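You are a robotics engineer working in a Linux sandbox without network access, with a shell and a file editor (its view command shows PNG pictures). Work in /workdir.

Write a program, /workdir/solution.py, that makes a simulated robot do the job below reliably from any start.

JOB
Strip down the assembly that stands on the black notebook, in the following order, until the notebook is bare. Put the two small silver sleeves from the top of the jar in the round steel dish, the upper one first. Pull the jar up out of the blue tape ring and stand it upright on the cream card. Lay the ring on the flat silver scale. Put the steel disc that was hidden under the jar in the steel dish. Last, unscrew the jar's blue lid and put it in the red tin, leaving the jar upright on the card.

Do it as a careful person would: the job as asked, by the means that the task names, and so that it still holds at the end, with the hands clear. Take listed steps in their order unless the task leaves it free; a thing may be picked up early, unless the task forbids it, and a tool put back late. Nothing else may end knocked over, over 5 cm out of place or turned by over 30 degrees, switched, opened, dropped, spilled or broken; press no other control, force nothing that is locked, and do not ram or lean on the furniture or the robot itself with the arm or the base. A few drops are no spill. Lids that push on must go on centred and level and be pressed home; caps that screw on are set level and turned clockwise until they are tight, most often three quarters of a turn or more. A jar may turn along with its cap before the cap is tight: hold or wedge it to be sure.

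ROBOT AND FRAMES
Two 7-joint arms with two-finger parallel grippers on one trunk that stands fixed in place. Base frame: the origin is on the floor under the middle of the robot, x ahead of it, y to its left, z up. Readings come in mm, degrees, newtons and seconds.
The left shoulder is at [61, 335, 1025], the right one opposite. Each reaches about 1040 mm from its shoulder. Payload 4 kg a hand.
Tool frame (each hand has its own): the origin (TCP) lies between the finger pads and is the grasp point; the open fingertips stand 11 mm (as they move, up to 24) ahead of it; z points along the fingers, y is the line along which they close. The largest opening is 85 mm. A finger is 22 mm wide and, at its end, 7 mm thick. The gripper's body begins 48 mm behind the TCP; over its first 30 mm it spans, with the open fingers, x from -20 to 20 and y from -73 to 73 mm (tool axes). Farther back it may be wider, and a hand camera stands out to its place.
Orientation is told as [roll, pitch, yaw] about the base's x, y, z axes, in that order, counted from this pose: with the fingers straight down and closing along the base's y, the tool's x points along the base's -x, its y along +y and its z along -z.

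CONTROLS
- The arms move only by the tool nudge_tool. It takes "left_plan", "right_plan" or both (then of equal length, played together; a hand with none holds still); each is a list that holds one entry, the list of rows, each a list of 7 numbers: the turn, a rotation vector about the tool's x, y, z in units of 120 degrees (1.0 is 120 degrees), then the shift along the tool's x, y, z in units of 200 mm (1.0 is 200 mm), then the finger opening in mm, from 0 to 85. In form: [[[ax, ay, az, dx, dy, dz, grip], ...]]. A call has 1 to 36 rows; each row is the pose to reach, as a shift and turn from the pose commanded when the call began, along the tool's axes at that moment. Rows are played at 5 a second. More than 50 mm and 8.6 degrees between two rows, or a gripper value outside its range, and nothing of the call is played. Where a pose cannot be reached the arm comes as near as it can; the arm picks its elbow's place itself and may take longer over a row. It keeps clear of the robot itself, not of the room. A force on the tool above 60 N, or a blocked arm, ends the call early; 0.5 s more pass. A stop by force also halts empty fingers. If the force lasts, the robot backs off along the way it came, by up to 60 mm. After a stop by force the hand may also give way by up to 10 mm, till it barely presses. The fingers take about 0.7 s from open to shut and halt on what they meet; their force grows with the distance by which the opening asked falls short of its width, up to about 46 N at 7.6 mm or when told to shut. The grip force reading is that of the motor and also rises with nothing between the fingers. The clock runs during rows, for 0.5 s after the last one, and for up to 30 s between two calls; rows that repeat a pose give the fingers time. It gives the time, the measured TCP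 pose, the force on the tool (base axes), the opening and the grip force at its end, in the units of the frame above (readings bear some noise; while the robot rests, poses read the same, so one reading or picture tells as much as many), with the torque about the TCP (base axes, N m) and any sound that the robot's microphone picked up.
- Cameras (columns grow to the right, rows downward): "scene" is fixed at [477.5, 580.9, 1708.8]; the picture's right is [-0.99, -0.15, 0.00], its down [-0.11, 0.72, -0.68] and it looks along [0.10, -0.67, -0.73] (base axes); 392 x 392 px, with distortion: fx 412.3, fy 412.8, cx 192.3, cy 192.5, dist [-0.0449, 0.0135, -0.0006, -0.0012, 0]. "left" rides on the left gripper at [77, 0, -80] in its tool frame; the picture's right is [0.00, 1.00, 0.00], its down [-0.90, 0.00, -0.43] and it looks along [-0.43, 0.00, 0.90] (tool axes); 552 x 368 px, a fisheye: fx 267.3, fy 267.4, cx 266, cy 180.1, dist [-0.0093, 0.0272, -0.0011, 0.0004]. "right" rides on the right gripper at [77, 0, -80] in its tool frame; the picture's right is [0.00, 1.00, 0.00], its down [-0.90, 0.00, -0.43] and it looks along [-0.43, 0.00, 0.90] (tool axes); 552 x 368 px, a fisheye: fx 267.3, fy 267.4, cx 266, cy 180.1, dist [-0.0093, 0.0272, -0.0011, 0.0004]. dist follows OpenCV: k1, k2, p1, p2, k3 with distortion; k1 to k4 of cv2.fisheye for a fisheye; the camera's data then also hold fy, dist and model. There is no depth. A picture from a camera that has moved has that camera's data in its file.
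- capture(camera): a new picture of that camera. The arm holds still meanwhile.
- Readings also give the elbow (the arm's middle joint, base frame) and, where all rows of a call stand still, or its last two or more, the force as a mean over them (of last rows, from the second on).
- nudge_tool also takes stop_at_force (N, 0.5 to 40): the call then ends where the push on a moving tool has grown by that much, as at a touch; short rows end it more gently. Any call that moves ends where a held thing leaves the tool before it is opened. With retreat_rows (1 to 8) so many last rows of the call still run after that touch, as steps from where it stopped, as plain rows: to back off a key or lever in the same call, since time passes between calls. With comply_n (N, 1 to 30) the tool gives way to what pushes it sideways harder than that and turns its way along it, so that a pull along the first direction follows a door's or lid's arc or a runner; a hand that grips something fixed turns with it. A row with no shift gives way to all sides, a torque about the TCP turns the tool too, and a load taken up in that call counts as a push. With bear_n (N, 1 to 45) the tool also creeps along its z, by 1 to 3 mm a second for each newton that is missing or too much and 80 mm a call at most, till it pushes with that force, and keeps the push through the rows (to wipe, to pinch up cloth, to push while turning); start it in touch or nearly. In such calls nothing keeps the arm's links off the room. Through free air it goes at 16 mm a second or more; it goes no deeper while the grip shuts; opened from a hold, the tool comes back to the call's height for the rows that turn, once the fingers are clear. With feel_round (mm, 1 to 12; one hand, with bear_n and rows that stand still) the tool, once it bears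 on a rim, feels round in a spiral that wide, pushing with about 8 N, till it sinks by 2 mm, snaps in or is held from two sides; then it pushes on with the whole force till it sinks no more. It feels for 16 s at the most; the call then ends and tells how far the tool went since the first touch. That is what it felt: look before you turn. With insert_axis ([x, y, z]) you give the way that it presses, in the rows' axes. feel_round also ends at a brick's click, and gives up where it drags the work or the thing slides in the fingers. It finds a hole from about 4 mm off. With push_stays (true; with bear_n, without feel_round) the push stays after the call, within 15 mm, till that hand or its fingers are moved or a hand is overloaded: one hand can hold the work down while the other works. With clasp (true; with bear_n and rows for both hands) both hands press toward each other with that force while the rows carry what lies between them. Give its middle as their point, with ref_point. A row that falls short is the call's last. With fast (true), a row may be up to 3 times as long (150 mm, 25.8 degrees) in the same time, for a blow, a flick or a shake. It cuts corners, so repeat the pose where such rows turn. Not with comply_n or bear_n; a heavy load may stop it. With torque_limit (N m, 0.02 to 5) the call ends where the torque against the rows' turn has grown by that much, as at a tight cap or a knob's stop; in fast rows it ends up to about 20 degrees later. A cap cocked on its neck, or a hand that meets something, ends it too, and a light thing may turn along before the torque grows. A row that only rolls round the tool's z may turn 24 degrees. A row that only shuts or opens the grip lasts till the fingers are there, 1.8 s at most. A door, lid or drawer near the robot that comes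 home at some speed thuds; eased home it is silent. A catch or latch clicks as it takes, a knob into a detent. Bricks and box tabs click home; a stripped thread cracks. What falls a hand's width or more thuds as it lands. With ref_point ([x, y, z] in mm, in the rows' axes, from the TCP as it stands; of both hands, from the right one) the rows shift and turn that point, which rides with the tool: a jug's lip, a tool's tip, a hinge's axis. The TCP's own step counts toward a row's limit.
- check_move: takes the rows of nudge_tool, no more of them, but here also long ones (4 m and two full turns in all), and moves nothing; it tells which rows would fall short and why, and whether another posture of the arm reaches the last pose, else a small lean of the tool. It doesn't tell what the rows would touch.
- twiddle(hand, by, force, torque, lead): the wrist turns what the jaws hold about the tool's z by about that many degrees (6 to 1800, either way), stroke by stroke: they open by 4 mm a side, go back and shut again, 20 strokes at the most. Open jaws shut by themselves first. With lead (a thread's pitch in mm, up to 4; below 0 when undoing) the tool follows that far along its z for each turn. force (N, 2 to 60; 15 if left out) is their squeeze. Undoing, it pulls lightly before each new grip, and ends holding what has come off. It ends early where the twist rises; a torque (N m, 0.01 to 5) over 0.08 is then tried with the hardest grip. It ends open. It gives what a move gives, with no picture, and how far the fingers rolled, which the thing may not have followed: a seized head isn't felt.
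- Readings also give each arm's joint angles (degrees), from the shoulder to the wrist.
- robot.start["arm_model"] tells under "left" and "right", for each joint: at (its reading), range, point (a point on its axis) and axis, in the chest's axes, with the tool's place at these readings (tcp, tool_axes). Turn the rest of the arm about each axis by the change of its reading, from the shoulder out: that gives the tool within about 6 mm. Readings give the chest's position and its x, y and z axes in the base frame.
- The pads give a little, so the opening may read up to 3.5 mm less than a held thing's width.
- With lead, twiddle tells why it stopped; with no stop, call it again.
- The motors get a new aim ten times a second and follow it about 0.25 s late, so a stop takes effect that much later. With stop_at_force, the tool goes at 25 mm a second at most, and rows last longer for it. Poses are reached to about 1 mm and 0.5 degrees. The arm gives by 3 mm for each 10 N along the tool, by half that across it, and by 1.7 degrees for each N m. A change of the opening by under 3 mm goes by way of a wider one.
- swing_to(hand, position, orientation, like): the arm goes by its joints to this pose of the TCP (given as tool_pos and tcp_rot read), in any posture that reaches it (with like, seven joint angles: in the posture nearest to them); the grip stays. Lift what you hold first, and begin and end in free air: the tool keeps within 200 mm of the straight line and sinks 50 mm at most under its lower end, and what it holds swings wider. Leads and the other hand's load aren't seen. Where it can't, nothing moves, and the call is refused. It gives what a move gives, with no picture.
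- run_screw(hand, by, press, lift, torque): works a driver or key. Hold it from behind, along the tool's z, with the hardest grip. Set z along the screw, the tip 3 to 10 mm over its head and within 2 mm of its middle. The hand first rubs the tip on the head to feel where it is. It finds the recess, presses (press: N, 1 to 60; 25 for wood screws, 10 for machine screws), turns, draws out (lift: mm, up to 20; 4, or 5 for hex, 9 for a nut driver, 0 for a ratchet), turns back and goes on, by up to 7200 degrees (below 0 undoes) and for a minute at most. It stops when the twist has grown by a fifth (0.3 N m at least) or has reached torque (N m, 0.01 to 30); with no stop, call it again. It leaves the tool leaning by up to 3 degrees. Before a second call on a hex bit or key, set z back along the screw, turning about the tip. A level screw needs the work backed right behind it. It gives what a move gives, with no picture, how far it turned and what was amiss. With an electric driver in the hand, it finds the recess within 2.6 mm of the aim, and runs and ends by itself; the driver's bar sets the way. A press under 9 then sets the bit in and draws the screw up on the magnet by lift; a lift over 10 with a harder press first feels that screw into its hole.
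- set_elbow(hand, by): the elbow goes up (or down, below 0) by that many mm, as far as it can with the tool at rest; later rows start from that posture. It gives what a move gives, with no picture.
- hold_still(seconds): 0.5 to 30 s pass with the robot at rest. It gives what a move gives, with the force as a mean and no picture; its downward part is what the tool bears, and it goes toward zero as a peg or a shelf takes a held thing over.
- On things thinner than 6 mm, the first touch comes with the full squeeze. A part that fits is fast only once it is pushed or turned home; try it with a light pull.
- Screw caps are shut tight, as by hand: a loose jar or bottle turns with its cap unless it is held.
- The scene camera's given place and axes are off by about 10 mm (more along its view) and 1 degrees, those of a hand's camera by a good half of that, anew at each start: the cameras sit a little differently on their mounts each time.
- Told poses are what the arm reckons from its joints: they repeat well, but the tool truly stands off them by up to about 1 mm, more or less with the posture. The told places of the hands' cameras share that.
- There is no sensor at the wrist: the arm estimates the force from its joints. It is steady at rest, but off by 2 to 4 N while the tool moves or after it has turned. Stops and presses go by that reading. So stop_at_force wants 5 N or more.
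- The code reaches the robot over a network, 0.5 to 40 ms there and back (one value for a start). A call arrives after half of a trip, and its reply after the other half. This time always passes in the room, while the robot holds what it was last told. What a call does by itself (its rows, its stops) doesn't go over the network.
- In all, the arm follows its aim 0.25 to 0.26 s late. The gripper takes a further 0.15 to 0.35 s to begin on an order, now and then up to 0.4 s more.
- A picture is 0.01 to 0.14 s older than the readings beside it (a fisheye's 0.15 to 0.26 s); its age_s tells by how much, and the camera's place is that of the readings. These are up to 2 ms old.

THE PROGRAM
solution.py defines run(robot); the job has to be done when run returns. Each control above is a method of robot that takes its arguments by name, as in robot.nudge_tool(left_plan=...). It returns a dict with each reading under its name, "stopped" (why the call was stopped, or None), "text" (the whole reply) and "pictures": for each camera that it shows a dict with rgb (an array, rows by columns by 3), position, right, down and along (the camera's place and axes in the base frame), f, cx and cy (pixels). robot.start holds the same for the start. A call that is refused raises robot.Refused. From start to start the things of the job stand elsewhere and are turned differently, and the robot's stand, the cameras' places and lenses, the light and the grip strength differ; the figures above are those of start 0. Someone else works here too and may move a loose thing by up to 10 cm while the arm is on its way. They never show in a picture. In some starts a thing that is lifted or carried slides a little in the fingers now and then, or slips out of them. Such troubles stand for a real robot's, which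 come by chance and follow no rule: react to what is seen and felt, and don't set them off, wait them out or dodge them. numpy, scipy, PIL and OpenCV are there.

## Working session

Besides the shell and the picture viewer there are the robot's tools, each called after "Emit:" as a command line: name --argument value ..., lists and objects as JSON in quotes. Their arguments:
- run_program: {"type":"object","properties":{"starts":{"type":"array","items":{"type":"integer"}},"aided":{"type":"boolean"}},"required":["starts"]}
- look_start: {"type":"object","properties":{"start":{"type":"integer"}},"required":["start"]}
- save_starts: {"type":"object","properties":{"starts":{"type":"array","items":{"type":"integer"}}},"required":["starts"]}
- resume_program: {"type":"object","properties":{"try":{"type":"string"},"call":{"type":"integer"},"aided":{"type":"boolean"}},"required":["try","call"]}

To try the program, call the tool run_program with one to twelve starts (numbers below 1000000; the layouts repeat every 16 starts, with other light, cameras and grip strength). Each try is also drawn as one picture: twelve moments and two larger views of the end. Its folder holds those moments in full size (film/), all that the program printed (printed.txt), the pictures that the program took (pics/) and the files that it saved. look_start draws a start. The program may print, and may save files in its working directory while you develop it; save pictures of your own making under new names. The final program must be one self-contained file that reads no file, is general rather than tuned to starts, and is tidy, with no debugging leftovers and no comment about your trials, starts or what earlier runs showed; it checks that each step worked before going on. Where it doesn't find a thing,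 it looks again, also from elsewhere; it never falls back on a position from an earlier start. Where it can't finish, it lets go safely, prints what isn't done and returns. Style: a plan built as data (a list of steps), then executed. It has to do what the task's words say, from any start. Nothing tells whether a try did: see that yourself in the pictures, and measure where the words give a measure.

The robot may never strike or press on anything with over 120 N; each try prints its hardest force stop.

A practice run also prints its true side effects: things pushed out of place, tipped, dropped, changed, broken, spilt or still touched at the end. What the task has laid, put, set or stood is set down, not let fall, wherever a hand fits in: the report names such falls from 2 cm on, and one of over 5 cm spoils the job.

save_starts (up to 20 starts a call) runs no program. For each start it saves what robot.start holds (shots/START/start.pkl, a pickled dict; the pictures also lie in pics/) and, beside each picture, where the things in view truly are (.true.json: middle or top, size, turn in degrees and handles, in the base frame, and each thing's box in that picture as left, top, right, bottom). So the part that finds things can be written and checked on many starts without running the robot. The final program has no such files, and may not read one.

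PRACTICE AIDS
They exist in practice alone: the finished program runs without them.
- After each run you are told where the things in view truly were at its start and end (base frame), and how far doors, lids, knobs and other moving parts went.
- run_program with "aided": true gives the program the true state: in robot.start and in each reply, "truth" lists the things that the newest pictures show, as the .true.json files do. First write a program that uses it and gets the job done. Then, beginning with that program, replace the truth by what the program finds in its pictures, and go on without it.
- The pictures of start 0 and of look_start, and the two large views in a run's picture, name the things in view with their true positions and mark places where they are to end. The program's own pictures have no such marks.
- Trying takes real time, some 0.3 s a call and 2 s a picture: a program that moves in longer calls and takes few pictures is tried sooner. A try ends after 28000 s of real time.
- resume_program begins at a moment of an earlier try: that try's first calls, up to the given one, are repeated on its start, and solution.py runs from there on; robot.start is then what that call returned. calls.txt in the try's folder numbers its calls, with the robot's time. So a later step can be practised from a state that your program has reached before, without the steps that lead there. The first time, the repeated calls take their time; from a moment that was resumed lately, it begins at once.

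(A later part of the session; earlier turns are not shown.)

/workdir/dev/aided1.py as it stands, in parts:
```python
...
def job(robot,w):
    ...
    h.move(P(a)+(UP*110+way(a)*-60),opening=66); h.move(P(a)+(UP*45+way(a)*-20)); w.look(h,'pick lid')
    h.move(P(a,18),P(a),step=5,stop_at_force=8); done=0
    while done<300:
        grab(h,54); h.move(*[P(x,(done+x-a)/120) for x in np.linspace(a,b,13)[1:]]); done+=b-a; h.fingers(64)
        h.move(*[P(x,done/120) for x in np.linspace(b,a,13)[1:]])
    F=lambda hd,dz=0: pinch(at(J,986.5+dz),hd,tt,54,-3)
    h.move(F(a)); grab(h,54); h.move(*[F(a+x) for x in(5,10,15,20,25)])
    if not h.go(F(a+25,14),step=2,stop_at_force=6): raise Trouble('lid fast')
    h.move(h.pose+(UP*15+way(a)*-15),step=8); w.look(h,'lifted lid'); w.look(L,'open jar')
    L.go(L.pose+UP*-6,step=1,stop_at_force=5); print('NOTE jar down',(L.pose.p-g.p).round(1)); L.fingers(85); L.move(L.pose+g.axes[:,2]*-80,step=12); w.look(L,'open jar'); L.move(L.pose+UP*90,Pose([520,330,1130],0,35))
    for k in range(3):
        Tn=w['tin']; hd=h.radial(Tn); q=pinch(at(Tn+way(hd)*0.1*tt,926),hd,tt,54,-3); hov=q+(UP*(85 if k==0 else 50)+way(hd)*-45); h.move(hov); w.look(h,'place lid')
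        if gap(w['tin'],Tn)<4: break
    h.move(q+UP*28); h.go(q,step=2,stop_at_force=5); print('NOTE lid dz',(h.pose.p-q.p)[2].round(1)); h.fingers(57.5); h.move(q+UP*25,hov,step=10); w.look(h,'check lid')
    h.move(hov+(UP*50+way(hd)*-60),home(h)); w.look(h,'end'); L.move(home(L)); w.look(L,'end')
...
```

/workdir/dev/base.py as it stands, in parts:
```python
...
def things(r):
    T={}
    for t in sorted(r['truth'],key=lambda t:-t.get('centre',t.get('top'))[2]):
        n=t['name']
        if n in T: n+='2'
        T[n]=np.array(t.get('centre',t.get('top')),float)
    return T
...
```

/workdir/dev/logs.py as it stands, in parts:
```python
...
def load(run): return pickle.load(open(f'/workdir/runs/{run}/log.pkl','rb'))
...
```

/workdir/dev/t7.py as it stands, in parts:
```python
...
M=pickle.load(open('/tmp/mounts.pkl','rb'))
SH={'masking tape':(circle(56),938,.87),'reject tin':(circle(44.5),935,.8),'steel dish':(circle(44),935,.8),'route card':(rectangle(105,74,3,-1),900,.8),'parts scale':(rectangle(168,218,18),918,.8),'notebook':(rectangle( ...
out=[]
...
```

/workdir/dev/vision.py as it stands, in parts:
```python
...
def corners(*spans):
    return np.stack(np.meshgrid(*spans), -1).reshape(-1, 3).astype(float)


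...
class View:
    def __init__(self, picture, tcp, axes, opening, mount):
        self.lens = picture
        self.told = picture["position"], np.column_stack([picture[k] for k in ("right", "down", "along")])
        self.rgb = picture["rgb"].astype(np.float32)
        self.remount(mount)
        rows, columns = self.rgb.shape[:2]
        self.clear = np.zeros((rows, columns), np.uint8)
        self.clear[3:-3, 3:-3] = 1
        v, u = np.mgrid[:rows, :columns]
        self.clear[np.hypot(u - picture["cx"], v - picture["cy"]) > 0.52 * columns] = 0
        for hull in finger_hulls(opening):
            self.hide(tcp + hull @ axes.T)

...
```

View /workdir/m1.png

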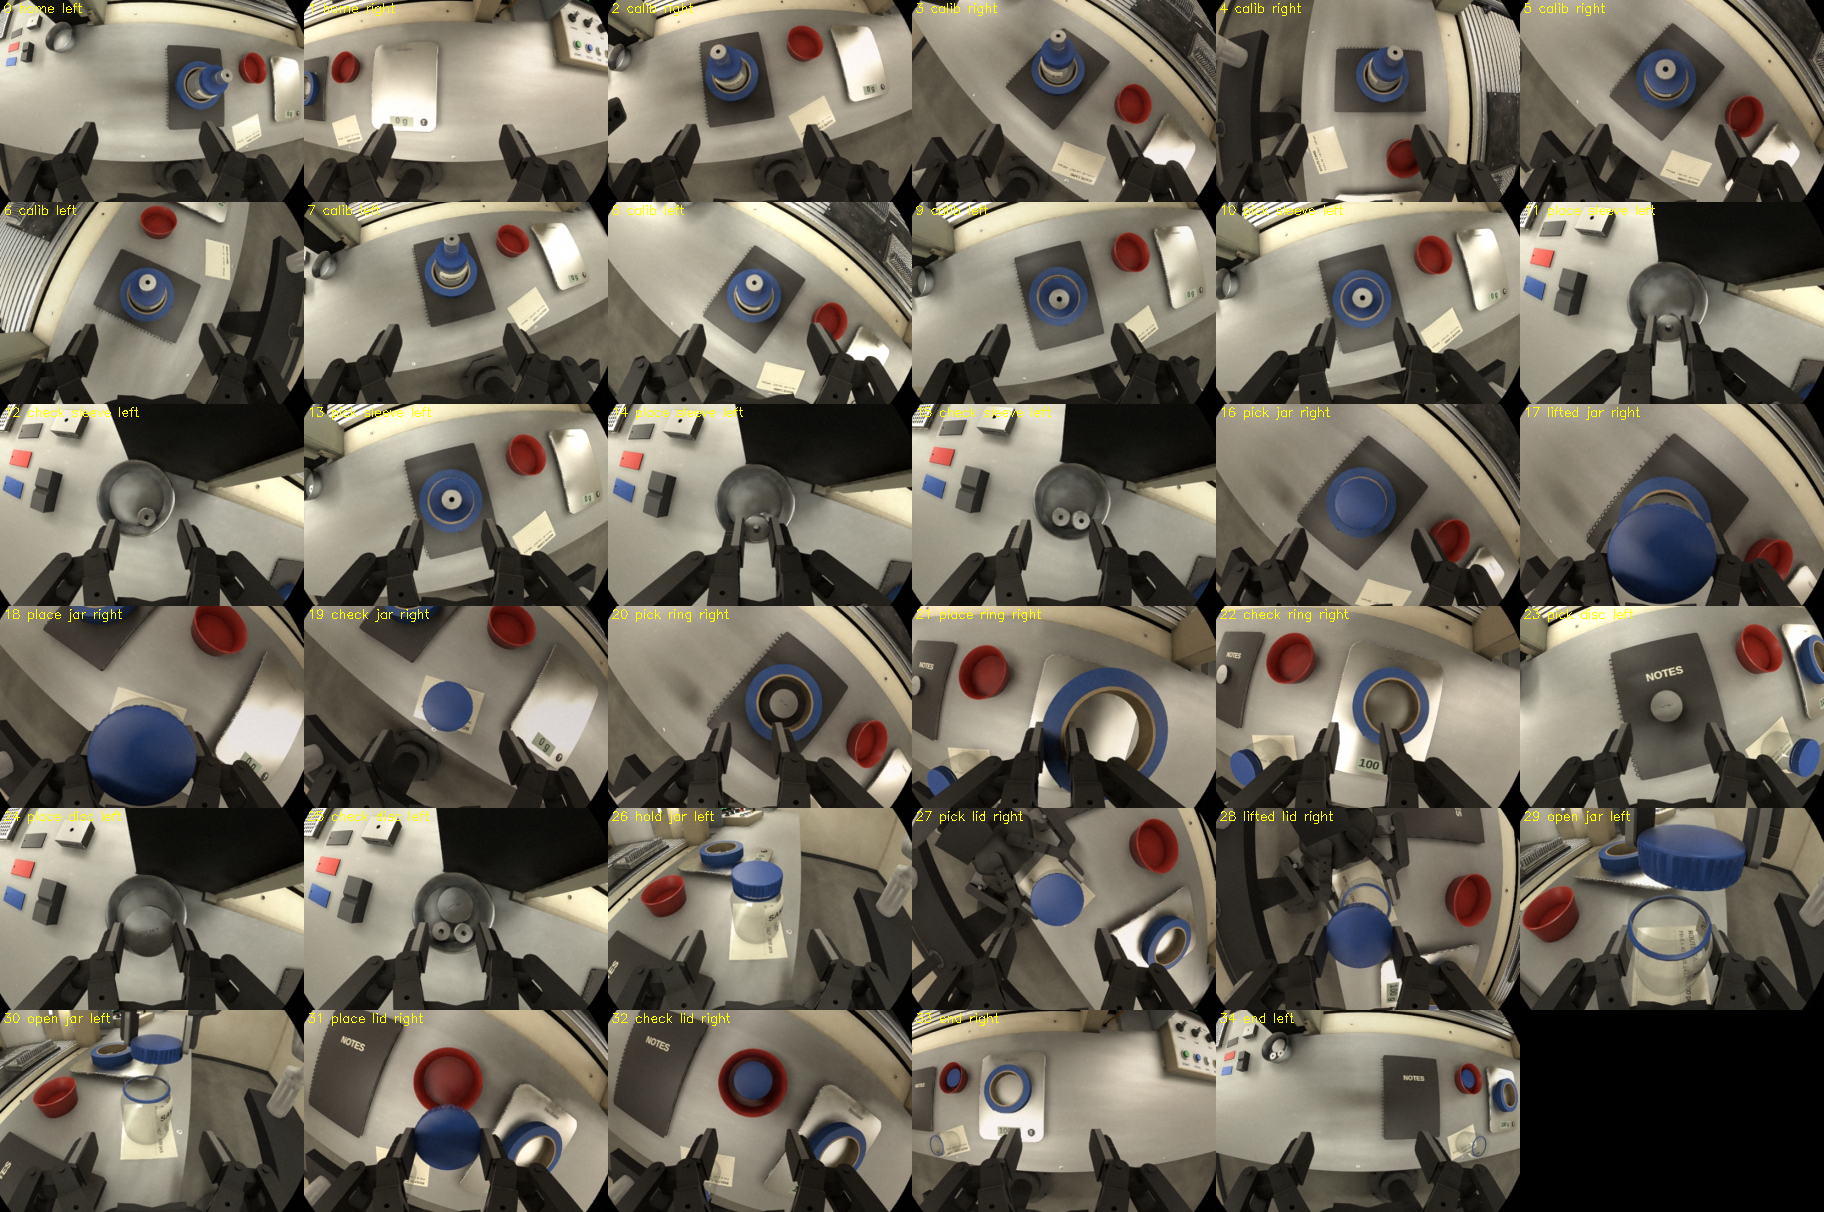

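```bash
mkdir -p /workdir/src && cd /workdir/src && cat > a_head.py <<'EOF'
"""Strip down the assembly on the notebook: sleeves, jar, tape ring, disc, and last the jar's lid.

The things are found by their outlines in the hand cameras' pictures. The job is the list PLAN at
the end of this file. Lengths are in mm, angles in degrees, places in the robot's base frame.
"""
from dataclasses import dataclass, replace
from typing import Callable

import cv2
import numpy as np
from scipy.ndimage import maximum_filter1d
from scipy.optimize import least_squares
from scipy.spatial.transform import Rotation

BENCH = 900.0                           # height of the bench top
UP = np.array([0.0, 0.0, 1.0])
PAD = 11.0                              # half the width of a finger
OPEN = 85.0
LENS = np.array([77.0, 0.0, -80.0])     # a hand camera's place and line of sight, in tool axes
SIGHT = np.array([-0.43, 0.0, 0.90])
TRIES = 4


class Trouble(Exception):
    """A step cannot go on as planned."""


# ---------------------------------------------------------------------------------------- geometry

def way(heading):
    return np.array([np.cos(np.radians(heading)), np.sin(np.radians(heading)), 0.0])


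def bearing(v):
    return float(np.degrees(np.arctan2(v[1], v[0])))


def at(xy, z):
    return np.array([xy[0], xy[1], z], float)


def gap(a, b):
    return float(np.hypot(a[0] - b[0], a[1] - b[1]))


def spun(points, yaw):
    c, s, _ = way(yaw)
    return points @ np.array([[c, s], [-s, c]])


def lifted(points, z):
    return np.concatenate([points, np.full((*points.shape[:-1], 1), float(z))], -1)


def block(*spans):
    """A coarse grid of points that fills a box."""
    ticks = [np.linspace(a, b, int(np.ceil(abs(b - a) / 25)) + 1) for a, b in spans]
    return np.stack(np.meshgrid(*ticks), -1).reshape(-1, 3)


def drum(middle, radius, heights):
    """Rings of points round an upright axis."""
    return np.array([at(middle, z) + radius * way(a) for z in heights for a in range(0, 360, 20)])


class Pose:
    """A place of the TCP. The camera side faces the heading; the fingers lean that way by the tilt."""

    def __init__(self, p, heading, tilt):
        self.p, self.heading, self.tilt = np.array(p, float), float(heading), float(tilt)
        cos, sin, _ = way(tilt)
        x, z = way(heading) * cos + UP * sin, way(heading) * sin - UP * cos
        self.axes = np.column_stack([x, way(heading - 90), z])

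    def __add__(self, shift):
        return Pose(self.p + shift, self.heading, self.tilt)

    def moved(self, up=0.0, back=0.0):
        return self + (UP * up - way(self.heading) * back)

    def toward(self, other, part):
        return Pose(self.p + part * (other.p - self.p), self.heading + part * (other.heading - self.heading),
                    self.tilt + part * (other.tilt - self.tilt))

    def line_to(self, other, step, turn):
        """The poses after this one on the straight way to the other, at most a step and a turn apart."""
        swing = np.hypot(other.heading - self.heading, other.tilt - self.tilt)
        count = max(1, int(np.ceil(max(np.linalg.norm(other.p - self.p) / step, swing / turn))))
        return [self.toward(other, k / count) for k in range(1, count + 1)]

    def carry(self, points):
        return self.p + points @ self.axes.T


def aimed(local, point, heading, tilt):
    """The pose that brings a point given in tool axes to a point in the room."""
    pose = Pose(point, heading, tilt)
    return pose + -(pose.axes @ local)


def tip_lead(opening):
    """How far the fingertips, which swing on an arc, stand ahead of the TCP."""
    return 11 + 0.94 * (np.sqrt(57.15 ** 2 - (opening / 2 - 5) ** 2) - 43.1)


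def finger_parts(opening):
    """The pads and links of both fingers as convex bodies, in tool axes."""
    side, tip = opening / 2, tip_lead(opening)
    knuckle = block((-13, 13), (side - 2, side + 17), (tip - 39, tip - 39))
    pad = np.vstack([knuckle, block((-13, 13), (side - 2, side + 9), (tip - 15, tip + 2))])
    link = np.vstack([knuckle, block((-8, 8), (side + 34, side + 34), (tip - 46, tip - 46)),
                      block((-20, 20), (5, 50), (-55, -55)), block((-8, 8), (76, 76), (-62, -62))])
    return [part * [1, sign, 1] for part in (pad, link) for sign in (1, -1)]


HAND_BODY = np.vstack([block((-53, 20), (-15, 15), (-120, -83)), block((60, 101), (-15, 15), (-105, -78)),
                       block((38, 87), (-50, 50), (-170, -142)), drum((0, 0), 38, (-100, -125)),
                       drum((0, 0), 46, range(-330, -149, 30))])


EOF
cat > b_things.py <<'EOF'
# ------------------------------------------------------------------------------------------ things

class Outline:
    """A circle or a rectangle with round corners. Shade is 1 if it is darker inside, -1 if lighter."""

    def __init__(self, length, width=None, corner=0.0, shade=0):
        self.round, self.shade = width is None, shade
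        self.half = np.array([length, width or length]) / 2
        self.corner = length / 2 if self.round else corner
        if self.round:
            self.normals = np.array([way(a)[:2] for a in range(-45, 315, 3)])
            self.points = self.normals * self.corner
        else:
            self.normals = np.repeat([way(a)[:2] for a in (0, 90, 180, 270)], 30, axis=0)
            along = spun(self.normals, 90) * np.tile(np.linspace(-1, 1, 30), 4)[:, None]
            self.points = self.normals * self.half + along * (self.half - corner)
        self.size = np.linalg.norm(self.points, axis=1).max()
        self.yaws = [0.0] if self.round else np.arange(0.0, 180.0, 3.0)

    def outside(self, points):
        """How far points, given in the outline's own axes, lie outside it."""
        beyond = np.abs(points) - (self.half - self.corner)
        return np.linalg.norm(np.maximum(beyond, 0), axis=-1) + np.minimum(beyond.max(-1), 0) - self.corner


@dataclass(frozen=True)
class Grip:
    width: float            # of the thing between the pads
    depth: float            # of the fingertips under the thing's top
    wide: float             # opening to come down round it
    loose: float            # opening to let it go
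    tilt: float             # least tilt of the hand
    short: float            # how far short of a goal the camera sees the goal past the held thing
    ahead: float = 0.0      # of the thing's middle from the middle of the pads
    aside: float = 0.0      # of the pads from the thing's middle


@dataclass(frozen=True)
class Kind:
    outline: Outline        # of the top face
    height: float
    looks: Callable         # whether the colours of its face, its middle and its surroundings fit
    inset: float = 0.85     # where the face's colour is read, as a part of the outline
    grip: Grip = None
    hollow: float = 0.0     # depth of a vessel
    hole: float = 0.0       # radius of a ring's hole
    bulge: float = 0.0      # by how much the body stands out past the top face

    def grasp(self, top, heading, tilt):
        """The pose that grips the thing, with the fingers' lower corners just clear of its support."""
        grip, lean = self.grip, np.sin(np.radians(tilt))
        ahead = min(grip.ahead, self.height / 2 / lean - PAD)
        depth = min(grip.depth, self.height - 1.3 - (PAD + ahead) * lean)
        return aimed([ahead, grip.aside, tip_lead(grip.width)], top - UP * depth, heading, tilt)


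def grey(colour):
    return colour.max() < 1.45 * colour.min()


def blue(face, middle, around):
    return face[2] > 1.3 * face[0]


def red(face, middle, around):
    return face[0] > 1.7 * face[1]


def black(face, middle, around):
    return face.mean() < 0.6


def cream(face, middle, around):
    return face.mean() > 0.95 and grey(face)


def silver(face, middle, around):
    return face.mean() > 0.7 and grey(face)


def steel(face, middle, around):
    return grey(face) and max(face.mean(), around.mean()) > 0.55


def bored(face, middle, around):
    return grey(face) and middle.mean() < 0.75 * face.mean()


SLEEVE = Kind(Outline(21.2), 20, bored, 0.65, Grip(22, 12, 50, 28, tilt=12, short=25))
KINDS = {
    "notebook": Kind(Outline(210, 155, 6, shade=1), 13, black),
    "scale": Kind(Outline(218, 168, 18), 18, silver, 0.8),
    "card": Kind(Outline(105, 74, 3, shade=-1), 0.3, cream, 0.8),
    "dish": Kind(Outline(89), 35, steel, 0.8, hollow=31),
    "tin": Kind(Outline(89), 35, red, 0.8, hollow=31),
    "ring": Kind(Outline(112), 25, blue, 0.87, Grip(19, 18, 34, 34, tilt=12, short=60, aside=47), hole=38),
    "disc": Kind(Outline(44), 12, steel, 0.7, Grip(44, 12, 62, 47, tilt=15, short=45, ahead=5.5)),
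    "jar": Kind(Outline(54), 91, blue, 0.7, Grip(64, 52, OPEN, OPEN, tilt=12, short=70, ahead=-3), bulge=5),
    "open jar": Kind(Outline(50), 88, lambda *colours: True, bulge=7),
    "lid": Kind(Outline(54), 15, blue, 0.7, Grip(54, 6, 64, 57.5, tilt=12, short=50, ahead=-4)),
    "lower sleeve": SLEEVE,
    "upper sleeve": SLEEVE,
}
FURNISHINGS = ("notebook", "scale", "card", "dish", "tin")
STACK = ("disc", "jar", "lower sleeve", "upper sleeve")
SLEEVES = STACK[2:]


@dataclass(frozen=True)
class Place:
    """Where a thing stands."""
    kind: Kind
    top: np.ndarray         # middle of its top face
    yaw: float = 0.0
    quality: float = 0.0    # of the sighting, up to 1

    @property
    def base(self):
        return self.top[2] - self.kind.height

    @property
    def surface(self):
        """The height at which it bears other things."""
        return self.top[2] - self.kind.hollow

    def edge(self, scale=1.0):
        return lifted(self.top[:2] + spun(self.kind.outline.points * scale, self.yaw), self.top[2])

    def outside(self, points):
        return self.kind.outline.outside(spun(points[..., :2] - self.top[:2], -self.yaw)) - self.kind.bulge

    def body(self):
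        return drum(self.top, self.kind.outline.size + self.kind.bulge + 1, (self.base, self.top[2]))


class Bench(dict):
    """The places of the things that are not in a hand, by name."""

    def others(self, *names):
        return [place for name, place in self.items() if name not in names]

    def ground(self, point, *without):
        """The height of whatever would bear a thing at this point."""
        return max([BENCH] + [place.surface for place in self.others(*without)
                              if place.outside(point) < 0 and gap(place.top, point) >= place.kind.hole])

    def room(self):
        """How far ahead the air is sure to be free: as far as things stand on the bench."""
        return max([700.0] + [self[name].edge()[:, 0].max() + 5 for name in FURNISHINGS if name in self])

    def lift_needed(self, points, margin, *without):
        """How far the points have to rise to clear all things by the margin."""
        lift = BENCH + margin - points[:, 2].min() if margin > 10 else 0.0
        for place in self.others(*without):
            over = points[place.outside(points) < margin, 2]
            lift = max(lift, place.top[2] + margin - over.min(initial=np.inf))
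        return max(lift, 0.0)

    def shift(self, name, found):
        """Note a new sighting; what is stacked with the thing has moved along with it."""
        old = self[name]
        if abs(old.top[2] - found.top[2]) < 1:
            for other, place in self.items():
                if gap(place.top, old.top) < 32:
                    self[other] = replace(place, top=place.top + found.top - old.top)
        self[name] = found


EOF
cat > c_view.py <<'EOF'
# ------------------------------------------------------------------------------------------ seeing

class View:
    """A hand camera's picture, in which outlines are sought on level planes."""
    FAINT = 2.5             # slope of an edge that counts half, in grey levels a pixel
    LEAST_SEEN = 0.6        # an outline of which less is in sight counts for less
    LEAST_QUALITY = 0.45

    def __init__(self, picture, mount, hidden):
        self.lens, self.rgb = picture, picture["rgb"].astype(np.float32)
        self.remount(mount)
        v, u = np.indices(self.rgb.shape[:2])
        self.clear = np.pad(np.hypot(u - picture["cx"], v - picture["cy"])[3:-3, 3:-3] < 0.52 * u.shape[1], 3)
        self.clear = self.clear.astype(np.uint8)
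        for body in hidden:
            self.hide(body)
        colours = self.rgb[self.clear > 0]
        self.white = np.median(colours[colours.min(1) >= np.percentile(colours.min(1), 55)], axis=0)

    def remount(self, mount):
        """Correct the camera's told place by a shift and a turn in its own axes."""
        told = np.column_stack([self.lens[name] for name in ("right", "down", "along")])
        self.origin = self.lens["position"] + told @ mount[:3]
        self.axes = told @ Rotation.from_rotvec(mount[3:], degrees=True).as_matrix()

    def hide(self, body):
        cv2.fillConvexPoly(self.clear, cv2.convexHull(self.pixels(body).round().astype(np.int32)), 0)

    def pixels(self, points):
        lens, q = self.lens, (points - self.origin) @ self.axes
        side = np.hypot(q[..., 0], q[..., 1]) + 1e-9
        angle = np.minimum(np.arctan2(side, q[..., 2]), 1.6)
        bent = angle * np.polyval([*lens["dist"][::-1], 1.0], angle ** 2) / side
        return (q[..., :2] * bent[..., None] * [lens["f"], lens["fy"]] + [lens["cx"], lens["cy"]]).astype(np.float32)

    def sample(self, points):
        """The colours at a sheet of points, and which of the points are in sight."""
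        uv = self.pixels(points)
        return (cv2.remap(self.rgb, uv, None, cv2.INTER_CUBIC, borderMode=cv2.BORDER_REPLICATE),
                cv2.remap(self.clear, uv, None, cv2.INTER_NEAREST) > 0)

    def grain(self, point):
        return np.linalg.norm(point - self.origin) / self.lens["f"]

    def tint(self, points):
        """The colour along some points, as parts of the bench's colour."""
        colours, seen = self.sample(points[None])
        return np.median(colours[seen], axis=0) / self.white if seen.any() else np.zeros(3)

    def search(self, outline, near, span):
        """The likeliest places, turns and scores of an outline on the level of near, within span of it."""
        cell = 1.15 * self.grain((at(self.origin, near[2]) + near) / 2)
        cell = cell if outline.round else max(cell, outline.size / 45)
        half = int(outline.size / cell) + 2
        nx, ny = (int(s / cell) + half + 1 for s in np.broadcast_to(span, 2))
        grid = np.stack(np.mgrid[-nx:nx + 1, -ny:ny + 1], -1) * cell + near[:2]
        image, seen = self.sample(lifted(grid, near[2]))
        image = cv2.GaussianBlur(image, (0, 0), 0.8)
        gx, gy = (cv2.Sobel(image, cv2.CV_32F, *order, scale=1 / 8) for order in ((0, 1), (1, 0)))
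        if outline.shade:
            a, b = gx.mean(2) * outline.shade, gy.mean(2) * outline.shade
            weight = seen / np.sqrt(a * a + b * b + self.FAINT ** 2)
        else:
            a, b = (gx * gx - gy * gy).mean(2), (2 * gx * gy).mean(2)
            weight = seen / ((gx * gx + gy * gy).mean(2) + self.FAINT ** 2)
        fields = [field.astype(np.float32) for field in (a * weight, b * weight, seen)]
        scores = []
        for yaw in outline.yaws:
            i, j = (spun(outline.points, yaw) / cell + half).round().astype(int).T
            u, v = spun(outline.normals, yaw).T
            sums = []
            for field, part in zip(fields, (u, v, 1.0) if outline.shade else (u * u - v * v, 2 * u * v, 1.0)):
                kernel = np.zeros((2 * half + 1, 2 * half + 1), np.float32)
                np.add.at(kernel, (i, j), part / len(i))
                sums.append(cv2.filter2D(field, -1, kernel)[half:-half, half:-half])
            scores.append((sums[0] + sums[1]) / np.maximum(sums[2], self.LEAST_SEEN))
        best, turn, grid = np.max(scores, 0), np.argmax(scores, 0), grid[half:-half, half:-half]
        for _ in range(5):
            peak = np.unravel_index(best.argmax(), best.shape)
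            if best[peak] < 0.2:
                break
            yield at(grid[peak], near[2]), outline.yaws[turn[peak]], float(best[peak])
            best[np.linalg.norm(grid - grid[peak], axis=-1) < max(0.3 * outline.size, 5)] = -1

    def refine(self, outline, top, yaw):
        """Fit an outline to the nearby edges: its place, its turn, its excess size and how well it fits."""
        cell, swell = self.grain(top), 0.0
        for reach in (3.5, 2.5, 2.0) if outline.round else (7.0, 3.5, 2.0):
            points, normals = spun(outline.points + swell * outline.normals, yaw), spun(outline.normals, yaw)
            steps = np.arange(-reach - 1, reach + 1.01, 0.25) * cell
            image, seen = self.sample(lifted(top[:2] + points[:, None] + normals[:, None] * steps[:, None], top[2]))
            image, seen = cv2.blur(image, (3, 1)), seen.all(1)
            slope = (image[:, 8:] - image[:, :-8]) / 2
            slope = slope.mean(2) * outline.shade if outline.shade else np.sqrt((slope ** 2).mean(2))
            peak = slope.argmax(1)
            offset = steps[4:-4][peak]
            trust = seen * (peak > 0) * (peak < slope.shape[1] - 1) * np.clip(slope.max(1) / self.FAINT - 0.5, 0, 1)
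            lever = points[:, 0] * normals[:, 1] - points[:, 1] * normals[:, 0]
            model = np.column_stack([normals, np.radians(lever), np.ones(len(points))])
            prior, change = np.diag([0.05, 0.05, 0.01, 1.0]), np.zeros(4)
            for width in (reach, 1.0, 0.6, 0.4, 0.4):
                weight = trust / (1 + ((offset - model @ change) / (width * cell)) ** 2)
                change = np.linalg.solve(model.T @ (model * weight[:, None]) + prior,
                                         model.T @ (weight * offset) - prior[3] * swell)
            top, yaw, swell = top + at(change, 0), yaw + change[2], swell + change[3]
        hits = (trust * (np.abs(offset - model @ change) < 0.8 * cell)).reshape(4, -1).sum(1)
        shown = seen.reshape(4, -1).sum(1)
        whole = hits.sum() / max(shown.sum(), self.LEAST_SEEN * len(points))
        worst = min((hit / count for hit, count in zip(hits, shown) if count > 12), default=0.0)
        return top, yaw, swell, (whole + worst) / 2

    def find(self, kind, near, span):
        """The sightings of a kind of thing whose top is on the level of near, the best first."""
        found = []
        for top, yaw, score in self.search(kind.outline, near, span):
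            top, yaw, swell, fit = self.refine(kind.outline, top, yaw)
            place = Place(kind, top, yaw, (score + 2 * fit) / 3)
            colours = (self.tint(place.edge(scale)) for scale in (kind.inset, 0.1, 1.2))
            if place.quality > self.LEAST_QUALITY and abs(swell) < 2 + 0.02 * kind.outline.size and kind.looks(*colours):
                found.append(place)
        return sorted(found, key=lambda place: -place.quality)


def fit_mount(tracks):
    """The camera's mount that makes the sightings of each landmark meet, and how far they still miss.

    A track lists the (view, place) pairs of one landmark.
    """
    rays = [[(view, (place.top - view.origin) @ view.axes, place.top[2]) for view, place in track] for track in tracks]

    def misses(mount):
        parts = [mount[:3] / 6, mount[3:] / 0.6]
        for track in rays:
            points, weights = [], []
            for view, ray, level in track:
                view.remount(mount)
                line = view.axes @ ray
                line = line * (level - view.origin[2]) / line[2]
                points.append((view.origin + line)[:2])
                weights.append(1 / (0.3 + line @ line / -line[2] / 600))
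            weights = np.array(weights)
            parts.append(((points - np.average(points, 0, weights ** 2)) * weights[:, None]).ravel())
        return np.concatenate(parts)

    fit = least_squares(misses, np.zeros(6), loss="soft_l1")
    return fit.x, float(np.median(np.abs(fit.fun[6:])))


EOF
cat > d_hand.py <<'EOF'
# ------------------------------------------------------------------------------------------ moving

@dataclass(frozen=True)
class Load:
    """A thing in the fingers."""
    name: str
    source: Place
    grasp: Pose
    body: np.ndarray        # in tool axes


class Hand:
    """One arm with its gripper and camera."""

    def __init__(self, robot, side):
        self.robot, self.side, self.reply = robot, side, robot.start
        self.sign = 1 if side == "left" else -1
        model = robot.start["arm_model"][side]
        joints = np.array(model["point"])
        self.shoulder = np.array(robot.start["chest position"]) + joints[1]
        self.upper, self.fore = np.linalg.norm(joints[3] - joints[1]), np.linalg.norm(joints[5] - joints[3])
        self.length = np.linalg.norm(model["tcp"] - joints[5])
        self.aim = self.measured()
        self.pose = Pose(self.aim[0], -self.sign * (-self.sign * bearing(self.aim[1][:, 0]) % 360), 0)
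        self.rest = Pose([600, 400 * self.sign, 1150], 0, 27)
        self.opening, self.load, self.mount = OPEN, None, np.zeros(6)

    @property
    def width(self):
        return self.reply[f"{self.side}_grip_width"]

    def measured(self):
        turn = Rotation.from_euler("xyz", self.reply[f"{self.side}_tcp_rot"], degrees=True).as_matrix()
        return np.array(self.reply[f"{self.side}_tool_pos"], float), turn @ np.diag([-1.0, 1.0, -1.0])

    def radial(self, point):
        return bearing(point - self.shoulder)

    def facing(self, heading, point):
        """The same heading, counted from the arm's own direction to the point."""
        return self.radial(point) + (heading - self.radial(point) + 180) % 360 - 180

    def reaches(self, pose):
        """Whether the arm is long enough and the wrist bends far enough for the pose."""
        wrist = pose.p - self.length * pose.axes[:, 2] - self.shoulder
        span = np.linalg.norm(wrist)
        if not 270 < span < self.upper + self.fore - 12 or abs(pose.heading - self.radial(pose.p)) > 135:
            return False
        dip = np.arcsin(wrist[2] / span) - np.arccos((span ** 2 + self.fore ** 2 - self.upper ** 2) / (2 * span * self.fore))
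        forearm = way(bearing(wrist)) * np.cos(dip) + UP * np.sin(dip)
        return forearm @ pose.axes[:, 2] > np.cos(np.radians(110))

    def within_reach(self, pose):
        """The pose, drawn toward the shoulder as far as is needed to reach it."""
        nearer = (pose + -way(self.radial(pose.p)) * back for back in range(0, 300, 10))
        return next(filter(self.reaches, nearer), pose)

    def parts(self, opening):
        return finger_parts(opening) + ([self.load.body] if self.load else [])

    def play(self, poses, **options):
        """Run one call of rows and tell whether the hand arrived."""
        origin, frame = self.aim
        rows = [[*(Rotation.from_matrix(frame.T @ pose.axes).as_rotvec(degrees=True) / 120).tolist(),
                 *(frame.T @ (pose.p - origin) / 200).tolist(), float(self.opening)] for pose in poses]
        self.reply = self.robot.nudge_tool(**{f"{self.side}_plan": [rows]}, **options)
        (p, axes), last = self.measured(), poses[-1]
        off = Rotation.from_matrix(last.axes.T @ axes).as_rotvec()
        arrived = not self.reply["stopped"] and np.linalg.norm(p - last.p) < 6 and np.linalg.norm(off) < 0.06
        if arrived:
            # A little of the reading goes into the aim, so that rounding does not add up.
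            self.aim = last.p + (p - last.p) / 4, last.axes @ Rotation.from_rotvec(off / 4).as_matrix()
            self.pose = last
        else:
            near = min([self.pose, *poses], key=lambda q: np.linalg.norm(q.p - p) + 100 * np.linalg.norm(q.axes - axes))
            self.aim, self.pose = (p, axes), Pose(p, near.heading, near.tilt)
        if self.load and not self.holds():
            raise Trouble(f"the {self.load.name} slipped out of the fingers")
        return arrived

    def holds(self):
        if self.reply["stopped"]:
            self.reply = self.robot.hold_still(seconds=0.5)
        return self.width > self.load.source.kind.grip.width - 6

    def go(self, *stops, step=35.0, **options):
        poses = [self.pose]
        for stop in stops:
            poses += poses[-1].line_to(stop, step, 7.5)
        return all(self.play(poses[i:i + 36], **options) for i in range(1, len(poses), 36))

    def move(self, *stops, **options):
        if not self.go(*stops, **options):
            raise Trouble(f"the {self.side} hand did not get through ({self.reply['stopped'] or 'out of reach'})")

    def feel(self, pose, step=5.0, force=8):
        """Go toward a pose until the hand touches something, and tell how much of the way is left."""
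        self.go(pose, step=step, stop_at_force=force)
        return np.linalg.norm(self.pose.p - pose.p)

    def fingers(self, opening):
        self.opening = opening
        self.play([self.pose] * 2)
        return self.width

    def squeeze(self, width):
        if abs(self.fingers(0) - width) > 4:
            raise Trouble(f"the {self.side} hand closed to {self.width:.0f} mm, not {width:.0f} mm")

    def hold(self, name, place):
        self.load = Load(name, place, self.pose, (place.body() - self.pose.p) @ self.pose.axes)

    def look(self):
        self.robot.hold_still(seconds=0.5)
        self.reply = self.robot.capture(camera=self.side)
        p, axes = self.measured()
        return View(self.reply["pictures"][self.side], self.mount, [p + part @ axes.T for part in self.parts(self.width)])


EOF
```

```text
(no output)
```

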